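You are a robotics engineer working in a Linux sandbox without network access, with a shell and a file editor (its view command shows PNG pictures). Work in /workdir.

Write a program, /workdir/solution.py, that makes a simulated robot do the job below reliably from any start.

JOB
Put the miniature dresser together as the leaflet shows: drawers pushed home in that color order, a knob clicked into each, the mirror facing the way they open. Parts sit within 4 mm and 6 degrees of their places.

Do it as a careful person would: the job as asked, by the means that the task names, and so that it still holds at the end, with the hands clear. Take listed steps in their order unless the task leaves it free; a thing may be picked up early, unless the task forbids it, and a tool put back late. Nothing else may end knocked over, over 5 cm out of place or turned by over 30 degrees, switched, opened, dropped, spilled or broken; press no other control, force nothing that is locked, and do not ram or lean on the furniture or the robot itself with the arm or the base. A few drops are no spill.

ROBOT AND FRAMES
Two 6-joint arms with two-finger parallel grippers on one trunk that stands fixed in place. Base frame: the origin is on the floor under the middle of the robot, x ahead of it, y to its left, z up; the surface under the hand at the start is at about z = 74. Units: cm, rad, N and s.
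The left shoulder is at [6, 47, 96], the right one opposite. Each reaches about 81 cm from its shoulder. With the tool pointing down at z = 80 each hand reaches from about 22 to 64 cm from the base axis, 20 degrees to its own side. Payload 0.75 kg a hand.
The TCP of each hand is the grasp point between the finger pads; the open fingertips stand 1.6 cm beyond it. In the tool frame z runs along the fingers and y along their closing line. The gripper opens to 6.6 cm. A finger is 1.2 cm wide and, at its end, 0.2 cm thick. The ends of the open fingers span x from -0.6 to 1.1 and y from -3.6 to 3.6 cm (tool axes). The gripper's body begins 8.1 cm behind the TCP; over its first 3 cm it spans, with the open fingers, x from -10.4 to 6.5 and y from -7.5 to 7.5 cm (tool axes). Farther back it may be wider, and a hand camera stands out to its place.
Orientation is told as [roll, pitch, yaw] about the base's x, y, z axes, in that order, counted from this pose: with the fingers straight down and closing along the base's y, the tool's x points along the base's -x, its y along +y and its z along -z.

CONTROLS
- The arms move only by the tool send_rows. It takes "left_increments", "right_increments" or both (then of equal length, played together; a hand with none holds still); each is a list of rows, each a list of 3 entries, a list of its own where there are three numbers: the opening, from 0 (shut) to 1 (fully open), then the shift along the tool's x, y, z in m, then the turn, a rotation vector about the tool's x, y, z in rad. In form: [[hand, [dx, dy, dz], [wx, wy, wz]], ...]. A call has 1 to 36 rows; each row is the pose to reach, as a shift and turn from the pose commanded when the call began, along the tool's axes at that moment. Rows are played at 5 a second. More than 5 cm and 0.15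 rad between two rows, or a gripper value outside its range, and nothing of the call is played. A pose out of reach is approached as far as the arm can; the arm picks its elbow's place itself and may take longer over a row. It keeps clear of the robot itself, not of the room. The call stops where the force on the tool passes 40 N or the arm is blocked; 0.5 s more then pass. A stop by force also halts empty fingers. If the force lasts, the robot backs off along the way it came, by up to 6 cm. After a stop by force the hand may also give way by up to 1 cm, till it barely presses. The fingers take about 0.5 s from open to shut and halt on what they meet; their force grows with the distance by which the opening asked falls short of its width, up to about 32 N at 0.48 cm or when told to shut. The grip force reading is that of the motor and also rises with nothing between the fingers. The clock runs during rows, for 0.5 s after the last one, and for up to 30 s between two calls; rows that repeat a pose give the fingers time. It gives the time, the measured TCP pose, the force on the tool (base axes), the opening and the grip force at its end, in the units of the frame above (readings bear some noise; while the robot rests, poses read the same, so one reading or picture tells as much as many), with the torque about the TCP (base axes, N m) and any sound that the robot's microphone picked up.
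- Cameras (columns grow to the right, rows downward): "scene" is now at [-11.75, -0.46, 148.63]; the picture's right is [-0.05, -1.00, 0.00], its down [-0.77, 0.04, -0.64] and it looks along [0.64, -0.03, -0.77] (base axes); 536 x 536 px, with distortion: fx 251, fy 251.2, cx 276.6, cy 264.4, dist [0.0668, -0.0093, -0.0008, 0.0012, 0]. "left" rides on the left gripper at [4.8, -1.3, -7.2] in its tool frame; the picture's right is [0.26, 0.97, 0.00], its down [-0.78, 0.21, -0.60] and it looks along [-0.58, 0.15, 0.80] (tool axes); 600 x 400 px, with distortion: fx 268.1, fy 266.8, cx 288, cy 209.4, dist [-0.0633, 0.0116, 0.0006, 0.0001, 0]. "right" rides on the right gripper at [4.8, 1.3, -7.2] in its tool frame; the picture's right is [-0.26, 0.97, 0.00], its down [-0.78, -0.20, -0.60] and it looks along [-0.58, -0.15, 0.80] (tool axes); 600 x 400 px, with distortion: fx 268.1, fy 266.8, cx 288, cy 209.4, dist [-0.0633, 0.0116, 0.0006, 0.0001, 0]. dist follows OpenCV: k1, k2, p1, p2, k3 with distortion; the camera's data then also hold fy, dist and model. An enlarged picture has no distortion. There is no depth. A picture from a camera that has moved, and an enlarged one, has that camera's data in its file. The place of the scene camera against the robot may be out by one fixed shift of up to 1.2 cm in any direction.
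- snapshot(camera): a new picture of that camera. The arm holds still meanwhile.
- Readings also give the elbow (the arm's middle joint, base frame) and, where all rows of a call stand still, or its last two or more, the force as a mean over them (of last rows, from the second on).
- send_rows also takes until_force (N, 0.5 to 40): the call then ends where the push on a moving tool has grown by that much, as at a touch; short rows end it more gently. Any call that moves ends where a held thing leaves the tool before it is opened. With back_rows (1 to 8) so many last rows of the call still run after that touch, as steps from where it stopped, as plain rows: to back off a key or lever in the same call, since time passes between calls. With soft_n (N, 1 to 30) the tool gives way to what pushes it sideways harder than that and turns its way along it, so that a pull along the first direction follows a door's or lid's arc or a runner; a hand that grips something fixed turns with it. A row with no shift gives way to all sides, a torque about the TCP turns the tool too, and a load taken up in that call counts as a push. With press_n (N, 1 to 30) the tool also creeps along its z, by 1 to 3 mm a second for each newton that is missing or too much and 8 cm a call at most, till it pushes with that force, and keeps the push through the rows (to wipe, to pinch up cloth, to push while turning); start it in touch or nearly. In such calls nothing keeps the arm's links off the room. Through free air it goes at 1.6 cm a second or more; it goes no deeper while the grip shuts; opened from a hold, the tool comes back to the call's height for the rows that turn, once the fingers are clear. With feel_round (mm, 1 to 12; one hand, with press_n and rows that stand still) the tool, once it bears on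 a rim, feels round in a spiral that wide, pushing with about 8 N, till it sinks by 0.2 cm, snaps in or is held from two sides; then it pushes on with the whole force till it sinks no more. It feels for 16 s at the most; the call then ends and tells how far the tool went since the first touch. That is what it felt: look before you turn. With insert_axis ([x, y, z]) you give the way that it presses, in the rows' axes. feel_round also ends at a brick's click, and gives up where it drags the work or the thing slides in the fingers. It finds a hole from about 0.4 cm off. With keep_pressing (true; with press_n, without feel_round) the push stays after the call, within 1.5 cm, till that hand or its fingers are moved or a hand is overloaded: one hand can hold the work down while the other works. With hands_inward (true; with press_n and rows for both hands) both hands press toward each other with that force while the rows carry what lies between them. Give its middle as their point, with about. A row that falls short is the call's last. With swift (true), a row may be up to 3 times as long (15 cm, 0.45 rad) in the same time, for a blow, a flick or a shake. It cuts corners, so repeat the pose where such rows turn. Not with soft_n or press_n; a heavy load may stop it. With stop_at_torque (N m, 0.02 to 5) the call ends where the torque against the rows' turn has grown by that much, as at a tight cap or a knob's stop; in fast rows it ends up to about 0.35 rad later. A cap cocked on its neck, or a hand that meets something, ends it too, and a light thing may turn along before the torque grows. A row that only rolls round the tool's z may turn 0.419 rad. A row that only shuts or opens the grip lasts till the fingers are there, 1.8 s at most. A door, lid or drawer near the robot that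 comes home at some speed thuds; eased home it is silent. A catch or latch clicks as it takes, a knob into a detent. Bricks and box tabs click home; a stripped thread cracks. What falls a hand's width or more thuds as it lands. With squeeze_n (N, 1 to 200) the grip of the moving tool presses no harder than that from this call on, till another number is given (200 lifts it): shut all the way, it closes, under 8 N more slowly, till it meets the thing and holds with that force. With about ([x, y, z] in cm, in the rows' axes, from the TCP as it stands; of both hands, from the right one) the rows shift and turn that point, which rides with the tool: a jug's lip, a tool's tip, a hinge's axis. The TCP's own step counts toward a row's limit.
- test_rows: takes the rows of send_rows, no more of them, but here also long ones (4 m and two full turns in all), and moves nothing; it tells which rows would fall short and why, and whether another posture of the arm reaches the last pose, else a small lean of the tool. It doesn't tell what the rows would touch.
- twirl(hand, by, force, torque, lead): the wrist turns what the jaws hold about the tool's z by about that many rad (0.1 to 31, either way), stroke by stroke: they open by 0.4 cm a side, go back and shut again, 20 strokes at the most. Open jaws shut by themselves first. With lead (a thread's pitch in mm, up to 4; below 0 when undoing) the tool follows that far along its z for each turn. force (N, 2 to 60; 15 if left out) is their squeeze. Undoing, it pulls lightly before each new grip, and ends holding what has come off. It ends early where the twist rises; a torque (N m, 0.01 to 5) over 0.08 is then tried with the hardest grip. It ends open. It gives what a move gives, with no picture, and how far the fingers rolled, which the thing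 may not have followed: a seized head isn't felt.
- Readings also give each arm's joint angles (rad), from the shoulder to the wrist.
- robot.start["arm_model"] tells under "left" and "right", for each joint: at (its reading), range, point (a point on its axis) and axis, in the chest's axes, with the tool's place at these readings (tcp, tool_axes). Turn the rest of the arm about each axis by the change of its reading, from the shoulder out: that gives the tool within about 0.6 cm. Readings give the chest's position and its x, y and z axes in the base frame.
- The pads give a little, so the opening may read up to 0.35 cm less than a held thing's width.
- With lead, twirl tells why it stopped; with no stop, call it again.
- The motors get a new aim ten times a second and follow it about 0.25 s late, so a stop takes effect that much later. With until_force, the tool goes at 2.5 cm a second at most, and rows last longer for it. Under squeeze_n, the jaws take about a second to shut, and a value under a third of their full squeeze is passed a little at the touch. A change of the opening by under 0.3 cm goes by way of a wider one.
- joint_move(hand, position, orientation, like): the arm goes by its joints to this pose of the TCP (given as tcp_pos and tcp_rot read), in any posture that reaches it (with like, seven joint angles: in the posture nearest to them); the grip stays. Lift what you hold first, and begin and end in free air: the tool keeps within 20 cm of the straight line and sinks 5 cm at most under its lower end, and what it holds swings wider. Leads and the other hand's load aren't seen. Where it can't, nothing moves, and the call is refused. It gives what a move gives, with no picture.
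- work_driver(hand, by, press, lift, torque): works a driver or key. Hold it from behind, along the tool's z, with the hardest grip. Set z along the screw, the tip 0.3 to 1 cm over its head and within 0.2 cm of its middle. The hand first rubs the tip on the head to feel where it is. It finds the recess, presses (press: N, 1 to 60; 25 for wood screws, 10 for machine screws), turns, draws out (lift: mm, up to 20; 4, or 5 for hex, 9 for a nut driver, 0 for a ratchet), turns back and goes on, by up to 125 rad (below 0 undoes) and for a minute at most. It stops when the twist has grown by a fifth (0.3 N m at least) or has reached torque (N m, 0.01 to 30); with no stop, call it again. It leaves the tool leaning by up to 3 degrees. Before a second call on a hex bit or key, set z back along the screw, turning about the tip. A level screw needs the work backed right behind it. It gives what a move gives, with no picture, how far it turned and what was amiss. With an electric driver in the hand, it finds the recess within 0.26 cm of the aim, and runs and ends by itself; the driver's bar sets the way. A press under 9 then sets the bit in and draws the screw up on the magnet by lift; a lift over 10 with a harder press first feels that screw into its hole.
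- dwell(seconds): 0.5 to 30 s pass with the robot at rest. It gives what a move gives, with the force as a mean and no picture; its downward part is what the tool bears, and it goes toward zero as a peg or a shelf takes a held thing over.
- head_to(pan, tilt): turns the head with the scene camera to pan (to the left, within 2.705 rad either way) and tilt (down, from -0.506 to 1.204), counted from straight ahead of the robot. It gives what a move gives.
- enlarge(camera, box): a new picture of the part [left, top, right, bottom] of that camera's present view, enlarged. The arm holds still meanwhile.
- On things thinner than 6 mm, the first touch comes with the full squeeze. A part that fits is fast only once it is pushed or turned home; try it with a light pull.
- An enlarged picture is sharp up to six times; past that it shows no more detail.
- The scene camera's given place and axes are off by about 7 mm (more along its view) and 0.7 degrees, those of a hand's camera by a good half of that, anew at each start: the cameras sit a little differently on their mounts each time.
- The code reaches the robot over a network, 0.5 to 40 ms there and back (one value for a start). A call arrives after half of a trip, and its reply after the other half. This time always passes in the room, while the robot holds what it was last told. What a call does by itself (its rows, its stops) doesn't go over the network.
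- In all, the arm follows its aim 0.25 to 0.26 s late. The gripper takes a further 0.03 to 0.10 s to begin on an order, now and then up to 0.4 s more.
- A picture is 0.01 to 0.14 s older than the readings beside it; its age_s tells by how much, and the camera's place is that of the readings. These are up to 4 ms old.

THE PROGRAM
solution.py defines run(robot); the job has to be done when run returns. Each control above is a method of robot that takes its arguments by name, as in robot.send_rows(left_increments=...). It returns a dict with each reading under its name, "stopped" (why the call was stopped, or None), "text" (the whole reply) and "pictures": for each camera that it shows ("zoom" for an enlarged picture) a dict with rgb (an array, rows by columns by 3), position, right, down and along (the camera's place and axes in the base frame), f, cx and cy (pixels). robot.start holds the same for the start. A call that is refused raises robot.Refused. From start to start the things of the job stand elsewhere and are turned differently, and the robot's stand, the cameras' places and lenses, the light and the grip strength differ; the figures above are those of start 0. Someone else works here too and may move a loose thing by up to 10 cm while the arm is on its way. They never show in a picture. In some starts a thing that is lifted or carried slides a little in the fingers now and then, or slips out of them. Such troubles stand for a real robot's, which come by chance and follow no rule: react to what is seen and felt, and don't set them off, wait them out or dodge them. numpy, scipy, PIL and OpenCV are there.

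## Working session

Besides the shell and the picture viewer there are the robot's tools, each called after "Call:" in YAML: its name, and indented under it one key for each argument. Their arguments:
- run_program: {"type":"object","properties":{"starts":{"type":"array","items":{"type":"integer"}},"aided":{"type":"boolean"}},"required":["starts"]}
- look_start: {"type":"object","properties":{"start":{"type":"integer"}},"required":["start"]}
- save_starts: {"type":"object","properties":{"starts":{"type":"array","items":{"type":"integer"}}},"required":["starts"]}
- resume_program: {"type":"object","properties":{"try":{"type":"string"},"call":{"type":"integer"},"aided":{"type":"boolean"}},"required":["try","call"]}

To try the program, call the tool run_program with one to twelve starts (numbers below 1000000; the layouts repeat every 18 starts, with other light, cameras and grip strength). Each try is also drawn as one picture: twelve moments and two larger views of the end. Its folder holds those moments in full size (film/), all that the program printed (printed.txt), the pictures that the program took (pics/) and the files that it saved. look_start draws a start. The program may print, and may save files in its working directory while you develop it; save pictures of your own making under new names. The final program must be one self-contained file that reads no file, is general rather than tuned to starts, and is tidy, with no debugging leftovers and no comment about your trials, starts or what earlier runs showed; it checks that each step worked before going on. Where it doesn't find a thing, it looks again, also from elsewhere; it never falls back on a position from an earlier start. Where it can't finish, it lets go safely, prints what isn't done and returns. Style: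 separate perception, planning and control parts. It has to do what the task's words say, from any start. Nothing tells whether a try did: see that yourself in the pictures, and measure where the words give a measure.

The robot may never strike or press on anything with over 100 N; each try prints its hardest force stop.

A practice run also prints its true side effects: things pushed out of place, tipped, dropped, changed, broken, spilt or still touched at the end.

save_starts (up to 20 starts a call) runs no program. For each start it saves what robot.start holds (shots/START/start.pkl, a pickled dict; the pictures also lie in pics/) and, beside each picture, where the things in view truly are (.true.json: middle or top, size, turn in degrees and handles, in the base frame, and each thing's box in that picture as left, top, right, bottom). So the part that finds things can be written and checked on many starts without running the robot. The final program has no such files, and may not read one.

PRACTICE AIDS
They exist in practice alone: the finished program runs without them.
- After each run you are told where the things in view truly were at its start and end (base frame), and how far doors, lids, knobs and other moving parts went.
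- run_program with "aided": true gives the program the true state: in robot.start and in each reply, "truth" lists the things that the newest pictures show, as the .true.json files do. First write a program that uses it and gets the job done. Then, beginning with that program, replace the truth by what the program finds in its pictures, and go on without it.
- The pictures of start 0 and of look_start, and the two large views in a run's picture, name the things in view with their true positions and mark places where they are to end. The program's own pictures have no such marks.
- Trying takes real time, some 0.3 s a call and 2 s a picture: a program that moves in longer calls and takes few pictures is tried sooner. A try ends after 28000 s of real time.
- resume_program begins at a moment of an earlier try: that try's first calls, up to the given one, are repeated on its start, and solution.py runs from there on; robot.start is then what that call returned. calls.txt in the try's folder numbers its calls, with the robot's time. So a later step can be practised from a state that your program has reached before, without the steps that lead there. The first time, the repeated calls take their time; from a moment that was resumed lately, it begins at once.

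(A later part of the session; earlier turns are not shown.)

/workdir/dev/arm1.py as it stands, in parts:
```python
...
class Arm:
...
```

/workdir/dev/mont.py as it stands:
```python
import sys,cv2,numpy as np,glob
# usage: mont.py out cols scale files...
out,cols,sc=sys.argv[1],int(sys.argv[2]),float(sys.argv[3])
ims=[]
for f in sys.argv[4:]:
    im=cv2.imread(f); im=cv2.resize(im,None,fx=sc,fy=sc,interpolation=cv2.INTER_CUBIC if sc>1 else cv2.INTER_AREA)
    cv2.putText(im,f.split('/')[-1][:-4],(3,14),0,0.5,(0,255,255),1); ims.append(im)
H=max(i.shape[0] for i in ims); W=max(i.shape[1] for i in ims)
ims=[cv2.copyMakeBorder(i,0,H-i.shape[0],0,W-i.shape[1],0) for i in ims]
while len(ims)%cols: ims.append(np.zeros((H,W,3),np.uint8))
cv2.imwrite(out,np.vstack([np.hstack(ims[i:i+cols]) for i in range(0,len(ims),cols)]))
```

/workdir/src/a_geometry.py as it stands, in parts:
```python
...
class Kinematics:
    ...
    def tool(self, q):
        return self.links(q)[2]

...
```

Call:
run_program:
  starts: [1]
  aided: true

```text
start 1: the program crashed; ended at 35 s after 20 calls; force stops 0; side effects: none; picture: runs/008_start1/film.png
truly, at the start (base frame, cm): miniature dresser middle [49.8, -2.2, 85.7], turned -90.0 degrees; shelf board middle [40.0, -18.7, 78.6], turned -90.0 degrees; shelf board middle [46.0, -18.7, 78.6], turned -90.0 degrees; shelf board middle [52.0, -18.7, 78.6], turned -90.0 degrees; dresser top middle [49.4, -32.7, 75.2], turned -2.0 degrees; oval mirror middle [34.0, -18.7, 78.3], turned -90.0 degrees; blue drawer middle [40.3, 14.9, 78.4], turned -176.0 degrees; teal drawer middle [48.6, 23.1, 78.4], turned -8.0 degrees; green drawer middle [33.3, 26.4, 78.4], turned -172.0 degrees; cream drawer middle [53.3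, 12.2, 78.4], turned -102.0 degrees; copper knob middle [27.9, -29.1, 75.4], turned 157.0 degrees; copper knob middle [36.3, -40.7, 75.4], turned -108.0 degrees; copper knob middle [36.4, -0.9, 75.4], turned -36.0 degrees; copper knob middle [29.0, -16.3, 75.4], turned 127.0 degrees; leaflet middle [64.1, 13.8, 99.5], turned -90.0 degrees; door key middle [36.3, 37.5, 77.5], turned -90.0 degrees
truly, at the end (base frame, cm): miniature dresser middle [49.8, -2.2, 85.7], turned -90.0 degrees; shelf board middle [40.0, -18.7, 78.6], turned -90.0 degrees; shelf board middle [46.0, -18.7, 78.6], turned -90.0 degrees; shelf board middle [52.0, -18.7, 78.6], turned -90.0 degrees; dresser top middle [49.4, -32.7, 75.2], turned -2.0 degrees; oval mirror middle [34.0, -18.7, 78.3], turned -90.0 degrees; blue drawer middle [40.3, 14.9, 78.4], turned -176.0 degrees; teal drawer middle [48.6, 23.1, 78.4], turned -8.0 degrees; green drawer middle [33.3, 26.4, 78.4], turned -172.0 degrees; cream drawer middle [53.3, 12.2, 78.4], turned -102.0 degrees; copper knob middle [27.9, -29.1, 75.4], turned 157.0 degrees; copper knob middle [26.0, -21.1, 75.4], turned -35.0 degrees; copper knob middle [29.0, -16.3, 75.4], turned 127.0 degrees; leaflet middle [64.1, 13.8, 99.5], turned -90.0 degrees; door key middle [36.3, 37.5, 77.5], turned -90.0 degrees; thumb nut middle [33.0, 44.0, 74.8], turned 90.0 degrees
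  settle 1.50 0.030 -> 0.18 0.004
  settle 0.18 0.004 -> 0.23 0.005
knob 1.68
(array([ 1.1 ,  0.78,  1.7 , -1.96,  1.29,  2.54]), np.True_)
  settle 0.29 0.011 -> 0.23 0.007
  settle 0.23 0.007 -> 0.16 0.008
Traceback (most recent call last):
  File "solution.py", line 258, in run
    R.joints(shift(-6,0,14)@G); R.go(G@shift(z=-5)); R.settle(G@shift(z=-5)); look('pre'); R.go(G,step=1.5); R.grip(0); look('gripped')
                                                                              ~~~~^^^^^^^
  File "solution.py", line 249, in look
    r=zoom_at(robot,'scene',p,[40,-2,88],75); print(tag,'t',r['t'],[(u['centre'],u['yaw'],u['tilt'],u['foot_top_z']) for u in truth(r,'miniature')],'tcp',R.tool[:3,3],R.width,R.force)
                                                            ~^^^^^
KeyError: 't'
```

```bash
cd /workdir && sed -i "s/'t',r\['t'\],/'t',R.reply['t'],/" dev/e6.py && cat src/a_geometry.py dev/arm1.py dev/e6.py > solution.py
```

```text
(no output)
```

Call:
run_program:
  starts: [1]
  aided: true

```text
start 1: the program ran to its end; ended at 83 s after 60 calls; force stops 0; side effects: none; picture: runs/009_start1/film.png
truly, at the start (base frame, cm): miniature dresser middle [49.8, -2.2, 85.7], turned -90.0 degrees; shelf board middle [40.0, -18.7, 78.6], turned -90.0 degrees; shelf board middle [46.0, -18.7, 78.6], turned -90.0 degrees; shelf board middle [52.0, -18.7, 78.6], turned -90.0 degrees; dresser top middle [49.4, -32.7, 75.2], turned -2.0 degrees; oval mirror middle [34.0, -18.7, 78.3], turned -90.0 degrees; blue drawer middle [40.3, 14.9, 78.4], turned -176.0 degrees; teal drawer middle [48.6, 23.1, 78.4], turned -8.0 degrees; green drawer middle [33.3, 26.4, 78.4], turned -172.0 degrees; cream drawer middle [53.3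, 12.2, 78.4], turned -102.0 degrees; copper knob middle [27.9, -29.1, 75.4], turned 157.0 degrees; copper knob middle [36.3, -40.7, 75.4], turned -108.0 degrees; copper knob middle [36.4, -0.9, 75.4], turned -36.0 degrees; copper knob middle [29.0, -16.3, 75.4], turned 127.0 degrees; leaflet middle [64.1, 13.8, 99.5], turned -90.0 degrees; door key middle [36.3, 37.5, 77.5], turned -90.0 degrees
truly, at the end (base frame, cm): miniature dresser middle [36.9, -2.3, 78.9], turned -86.0 degrees; shelf board middle [40.0, -18.7, 78.6], turned -90.0 degrees; shelf board middle [46.0, -18.7, 78.6], turned -90.0 degrees; shelf board middle [52.0, -18.7, 78.6], turned -90.0 degrees; dresser top middle [49.4, -32.7, 75.2], turned -2.0 degrees; oval mirror middle [34.0, -18.7, 78.3], turned -90.0 degrees; blue drawer middle [40.3, 14.9, 78.4], turned -176.0 degrees; teal drawer middle [48.6, 23.1, 78.4], turned -8.0 degrees; green drawer middle [33.3, 26.4, 78.4], turned -172.0 degrees; cream drawer middle [53.3, 12.2, 78.4], turned -102.0 degrees; copper knob middle [27.9, -29.1, 75.4], turned 157.0 degrees; copper knob middle [36.3, -40.7, 75.4], turned -108.0 degrees; copper knob middle [25.1, -17.8, 75.4], turned 44.0 degrees; copper knob middle [29.0, -16.3, 75.4], turned 127.0 degrees; door key middle [36.3, 37.5, 77.5], turned -90.0 degrees; thumb nut middle [33.0, 44.0, 74.8], turned 90.0 degrees
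  settle 1.53 0.031 -> 0.23 0.007
  settle 0.23 0.007 -> 0.33 0.010
knob 1.72
(array([ 1.1 ,  0.78,  1.7 , -1.96,  1.29,  2.54]), np.True_)
  settle 0.48 0.011 -> 0.33 0.008
  settle 0.33 0.008 -> 0.10 0.014
pre t 34.7 [([49.8, -2.2, 85.7], -90.0, 0, [74.0, 97.3])] tcp [40.9  -8.04 89.27] 3.99 [ 3.8  7.  -5.9]
gripped t 37.0 [([49.9, -1.2, 85.7], -89.0, 1, [74.0, 97.5])] tcp [46.11 -8.03 89.59] 0.92 [-3.81 -7.27  4.71]
weight -11.55 1.92
weight -11.18 2.03
lifted t 44.5 [([49.3, -1.6, 86.4], -88.0, 5, [74.2, 98.7])] tcp [45.81 -8.14 90.84] 0.86 [-4.96 -8.56  2.03]
half t 48.8 [([41.1, -2.1, 86.6], -86.0, 46, [74.4, 98.7])] tcp [41.48 -8.1  92.5 ] 0.86 [ -6.6 -10.2  -3.2]
lying high t 51.4 [([36.6, -2.4, 80.3], -86.0, 89, [74.8, 85.8])] tcp [40.89 -7.93 84.82] 0.86 [-11.5 -10.9  -2.8]
down t 52.8 [([36.9, -2.3, 78.9], -86.0, 91, [73.6, 84.3])] tcp [41.35 -7.96 83.17] 0.86 [1.2 1.4 8.8]
released t 54.7 [([36.9, -2.3, 78.9], -86.0, 91, [73.6, 84.3])] tcp [41.51 -7.86 88.82] 3.96 [ 0.2 -0.3 -4.2]
empty -4.39 3.29
empty -5.4 3.58
null jm 0.7999999999999972 [41.24 -7.1  89.41]
[41.02 -7.38 88.3 ]
```

```bash
cd /workdir && ls runs/009_start1/pics | grep png | tr '\n' ' '; python dev/mont.py v/a.png 4 0.75 $(ls runs/009_start1/pics/*.png | sed -n 5,22p)
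```

```text
000_left.png 000_right.png 000_scene.png 003_scene.png 024_zoom.png 028_zoom.png 034_zoom.png 038_zoom.png 040_zoom.png 042_zoom.png 046_zoom.png 047_right.png 057_right.png 058_zoom.png 060_right.png 061_zoom.png 065_left.png 066_zoom.png 068_left.png 070_zoom.png 072_zoom.png 
```

View /workdir/v/a.png

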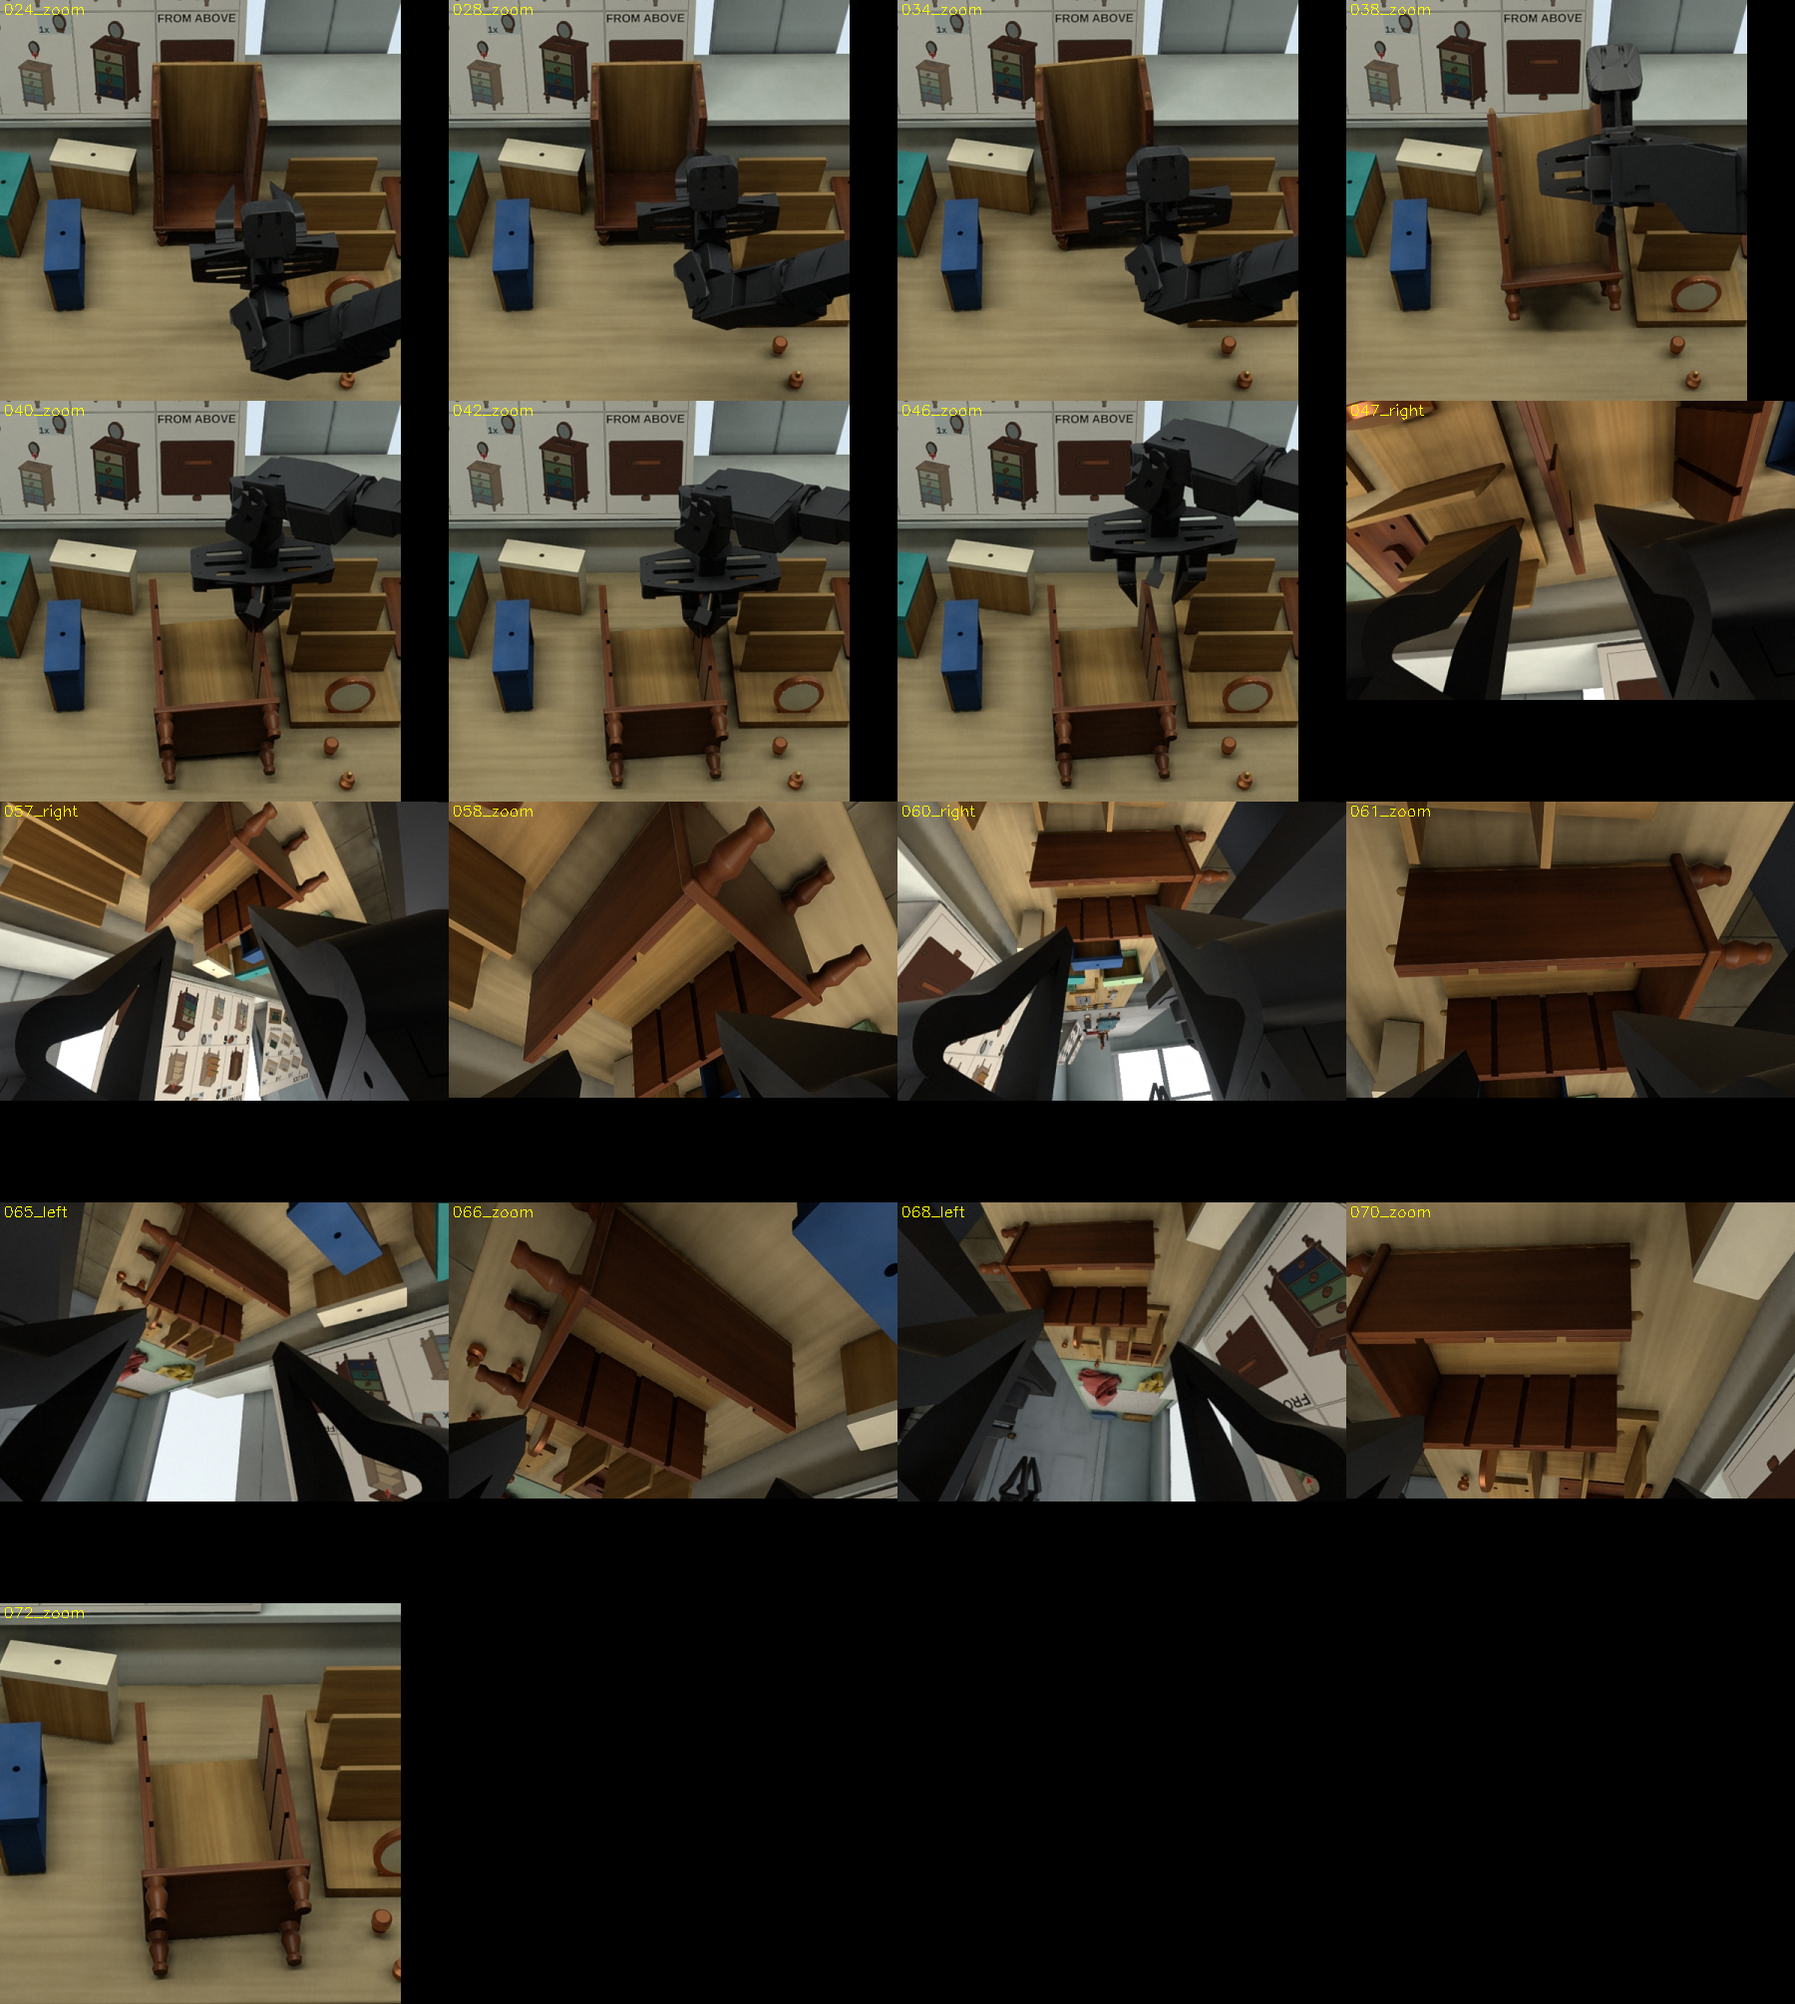

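```bash
cd /workdir
python - <<'E'
import pickle,numpy as np
np.set_printoptions(precision=1,suppress=True,linewidth=170)
L=[l for l in pickle.load(open('/workdir/runs/009_start1/log.pkl','rb'))['log'] if l['side']=='right']
for a,b in zip(L,L[1:]):
    f=lambda v:' '.join('%6.1f'%np.clip(x*1e3,-999,999) for x in v)
    print(b['tag'][:3].ljust(3),'da',f(b['aim']-a['aim']),'|dq',f(b['q']-a['q']),'|lag',f(b['aim']-b['q']-b['sag']))
E
```

```text
    da   48.7  258.8  -62.9   28.0 -216.7  -13.7 |dq   40.0  259.0  -51.0   24.0 -220.0  -19.0 |lag    2.5   29.3    2.1    9.2   -0.3   -8.5
set da  -10.1   18.3   24.3    4.2    9.4   -2.5 |dq    0.0   19.0    7.0   11.0    4.0   -9.0 |lag   -7.7   28.6   19.1    2.4    5.0   -2.0
set da   -2.0    0.0    2.9  -15.8    0.0   17.3 |dq   -2.0    2.0    7.0  -12.0    0.0   11.0 |lag   -7.7   26.5   14.9   -1.3    4.9    4.3
    da   15.9   47.2  -44.6   19.8  -34.4  -17.6 |dq    2.0   45.0  -35.0   10.0  -23.0   -9.0 |lag    6.2   29.2    5.3    8.5   -6.4   -4.3
gri da    0.0    0.0    0.0    0.0    0.0    0.0 |dq    2.0    2.0   -1.0    0.0   -9.0    0.0 |lag    4.2   27.2    6.3    8.5    2.6   -4.3
    da   -0.0 -185.9  -63.0  -53.5  227.7   79.5 |dq    0.0 -161.0  -58.0  -45.0  224.0   70.0 |lag    4.2    1.5    2.2   -0.1    6.4    5.3
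    da -150.1 -606.7  994.6  134.8 -321.5 -300.9 |dq -140.0 -621.0  979.0  136.0 -320.0 -294.0 |lag   -5.9    4.3   16.0   -1.2    4.6   -1.6
    da    9.0  311.2   68.5  302.3 -319.8 -341.5 |dq    0.0  291.0   70.0  309.0 -310.0 -347.0 |lag    3.1   26.6   11.7   -7.6   -5.8    3.8
gri da    0.0    0.0    0.0    0.0    0.0    0.0 |dq    0.0    4.0    0.0    0.0   -7.0   -2.0 |lag    3.1   22.7   11.7   -7.5    1.3    5.8
    da   -0.0 -467.2 -223.1 -393.5  608.7  470.5 |dq    0.0 -456.0 -201.0 -400.0  602.0  472.0 |lag    3.1    8.0   -6.0   -1.7    8.6    4.4
    da  397.3  511.5 -303.6 -999.0  312.8  999.0 |dq  394.0  501.0 -310.0 -999.0  317.0  999.0 |lag    6.4   26.2   -0.4    0.9    0.9   10.8
    da   44.3   54.7  -34.4 -203.4   35.1  472.5 |dq   47.0   56.0  -37.0 -199.0   35.0  471.0 |lag    3.7   25.8    2.2   -3.6    0.7   12.3
    da  -31.5  337.1   -8.8  -94.2   70.7  330.7 |dq  -26.0  335.0  -14.0 -100.0   70.0  330.0 |lag   -1.8   30.1    5.2    0.6    0.4   13.0
set da   14.0    3.5   20.6   10.8  -10.9    8.7 |dq    2.0    7.0    5.0    6.0   -9.0   14.0 |lag   10.2   26.6   20.8    5.2   -1.5    7.7
set da    3.9  -23.3    1.2  -13.2   10.7  -16.1 |dq    5.0    0.0    5.0  -13.0    9.0   -9.0 |lag    9.0    3.2   17.0    5.0    0.2    0.6
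    da -116.9   56.9 -115.9  -69.9  -89.9  -28.4 |dq -106.0   31.0 -103.0  -66.0  -87.0  -35.0 |lag   -1.8   30.3    4.8    1.3   -2.6    7.1
gri da    0.0    0.0    0.0    0.0    0.0    0.0 |dq   -4.0    2.0   -3.0    2.0    0.0    0.0 |lag    2.2   28.3    7.8   -0.7   -2.6    7.1
    da    9.0 -121.8   35.9   32.5  -29.4  -77.7 |dq    6.0  -84.0   28.0   38.0  -32.0  -78.0 |lag    5.2  -10.1   16.1   -6.0    0.2    7.4
    da   -9.0   71.1  -23.7  -21.9   22.0   52.3 |dq    0.0   41.0   -7.0  -24.0   16.0   45.0 |lag   -3.8   20.2   -0.9   -4.1    6.1   14.7
    da   -0.0  -71.1   23.7   21.9  -22.0  -52.3 |dq    0.0  -39.0   10.0   19.0  -19.0  -47.0 |lag   -3.8  -12.1   13.1   -1.0    3.1    9.4
    da    0.0   71.1  -23.7  -21.9   22.0   52.3 |dq    0.0   35.0   -7.0  -16.0   14.0   44.0 |lag   -3.8   24.2   -3.9   -7.1   11.1   17.7
    da  249.0  -93.9  188.4  190.6  166.4   53.1 |dq  239.0  -66.0  168.0  182.0  167.0   54.0 |lag    6.2   -5.7   15.2    1.3   10.2   16.8
    da -286.3 -210.9 -292.8  872.0 -556.5 -997.9 |dq -278.0 -236.0 -269.0  865.0 -537.0 -977.0 |lag   -2.1   19.8   -5.1    8.2   -5.3   -4.0
    da -224.6  286.5 -422.0  897.7  351.8 -734.2 |dq -223.0  283.0 -420.0  899.0  344.0 -739.0 |lag   -3.7   26.8   -7.3    3.0    2.5    0.7
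    da   -0.1   31.4   39.0  -10.0  -61.4   -0.1 |dq   -7.0   28.0    7.0    0.0  -42.0   -1.0 |lag    3.2   30.3   24.6   -6.9  -16.8    1.7
gri da    0.0    0.0    0.0    0.0    0.0    0.0 |dq    2.0    5.0    1.0   -9.0  -12.0    1.0 |lag    1.2   25.4   23.6    2.1   -4.8    0.7
    da   -2.1  -97.4  -95.0    2.3  152.5   14.4 |dq   -2.0  -70.0  -80.0    4.0  148.0    9.0 |lag    1.1   -2.3    9.1    0.4   -0.3    6.0
    da    8.5  -13.5  -43.6    3.4   54.6    8.0 |dq    7.0  -16.0  -45.0    2.0   58.0    9.0 |lag    2.6    0.1   10.6    1.8   -3.7    5.0
    da   -9.0   38.6   54.3    0.1  -61.9  -12.3 |dq   -2.0   11.0   45.0    8.0  -65.0   -6.0 |lag   -4.4   27.7   19.8   -6.2   -0.5   -1.3
    da    4.1  -42.0  -57.2   10.7   56.0   16.5 |dq    0.0  -14.0  -42.0    0.0   56.0   14.0 |lag   -0.2   -0.3    4.7    4.4   -0.4    1.2
    da    0.0   38.1   55.1    0.2  -62.2  -12.9 |dq    4.0   12.0   35.0    7.0  -56.0   -7.0 |lag   -4.2   25.9   24.7   -2.4   -6.6   -4.7
    da  102.7 -767.1  897.1   31.5 -608.1 -923.7 |dq   95.0 -738.0  908.0   27.0 -604.0 -918.0 |lag    3.4  -14.2   14.2    2.0   -8.7  -10.4
    da -422.8  423.4 -556.4  470.6  545.5 -999.0 |dq -415.0  403.0 -534.0  462.0  531.0 -999.0 |lag   -4.3   12.6   -8.5    7.7    3.8   -7.2
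    da  197.4 -651.9  369.2 -518.9  372.0  999.0 |dq  190.0 -640.0  354.0 -508.0  370.0  999.0 |lag    3.0  -10.3    6.8   -0.1    5.6    7.5
```

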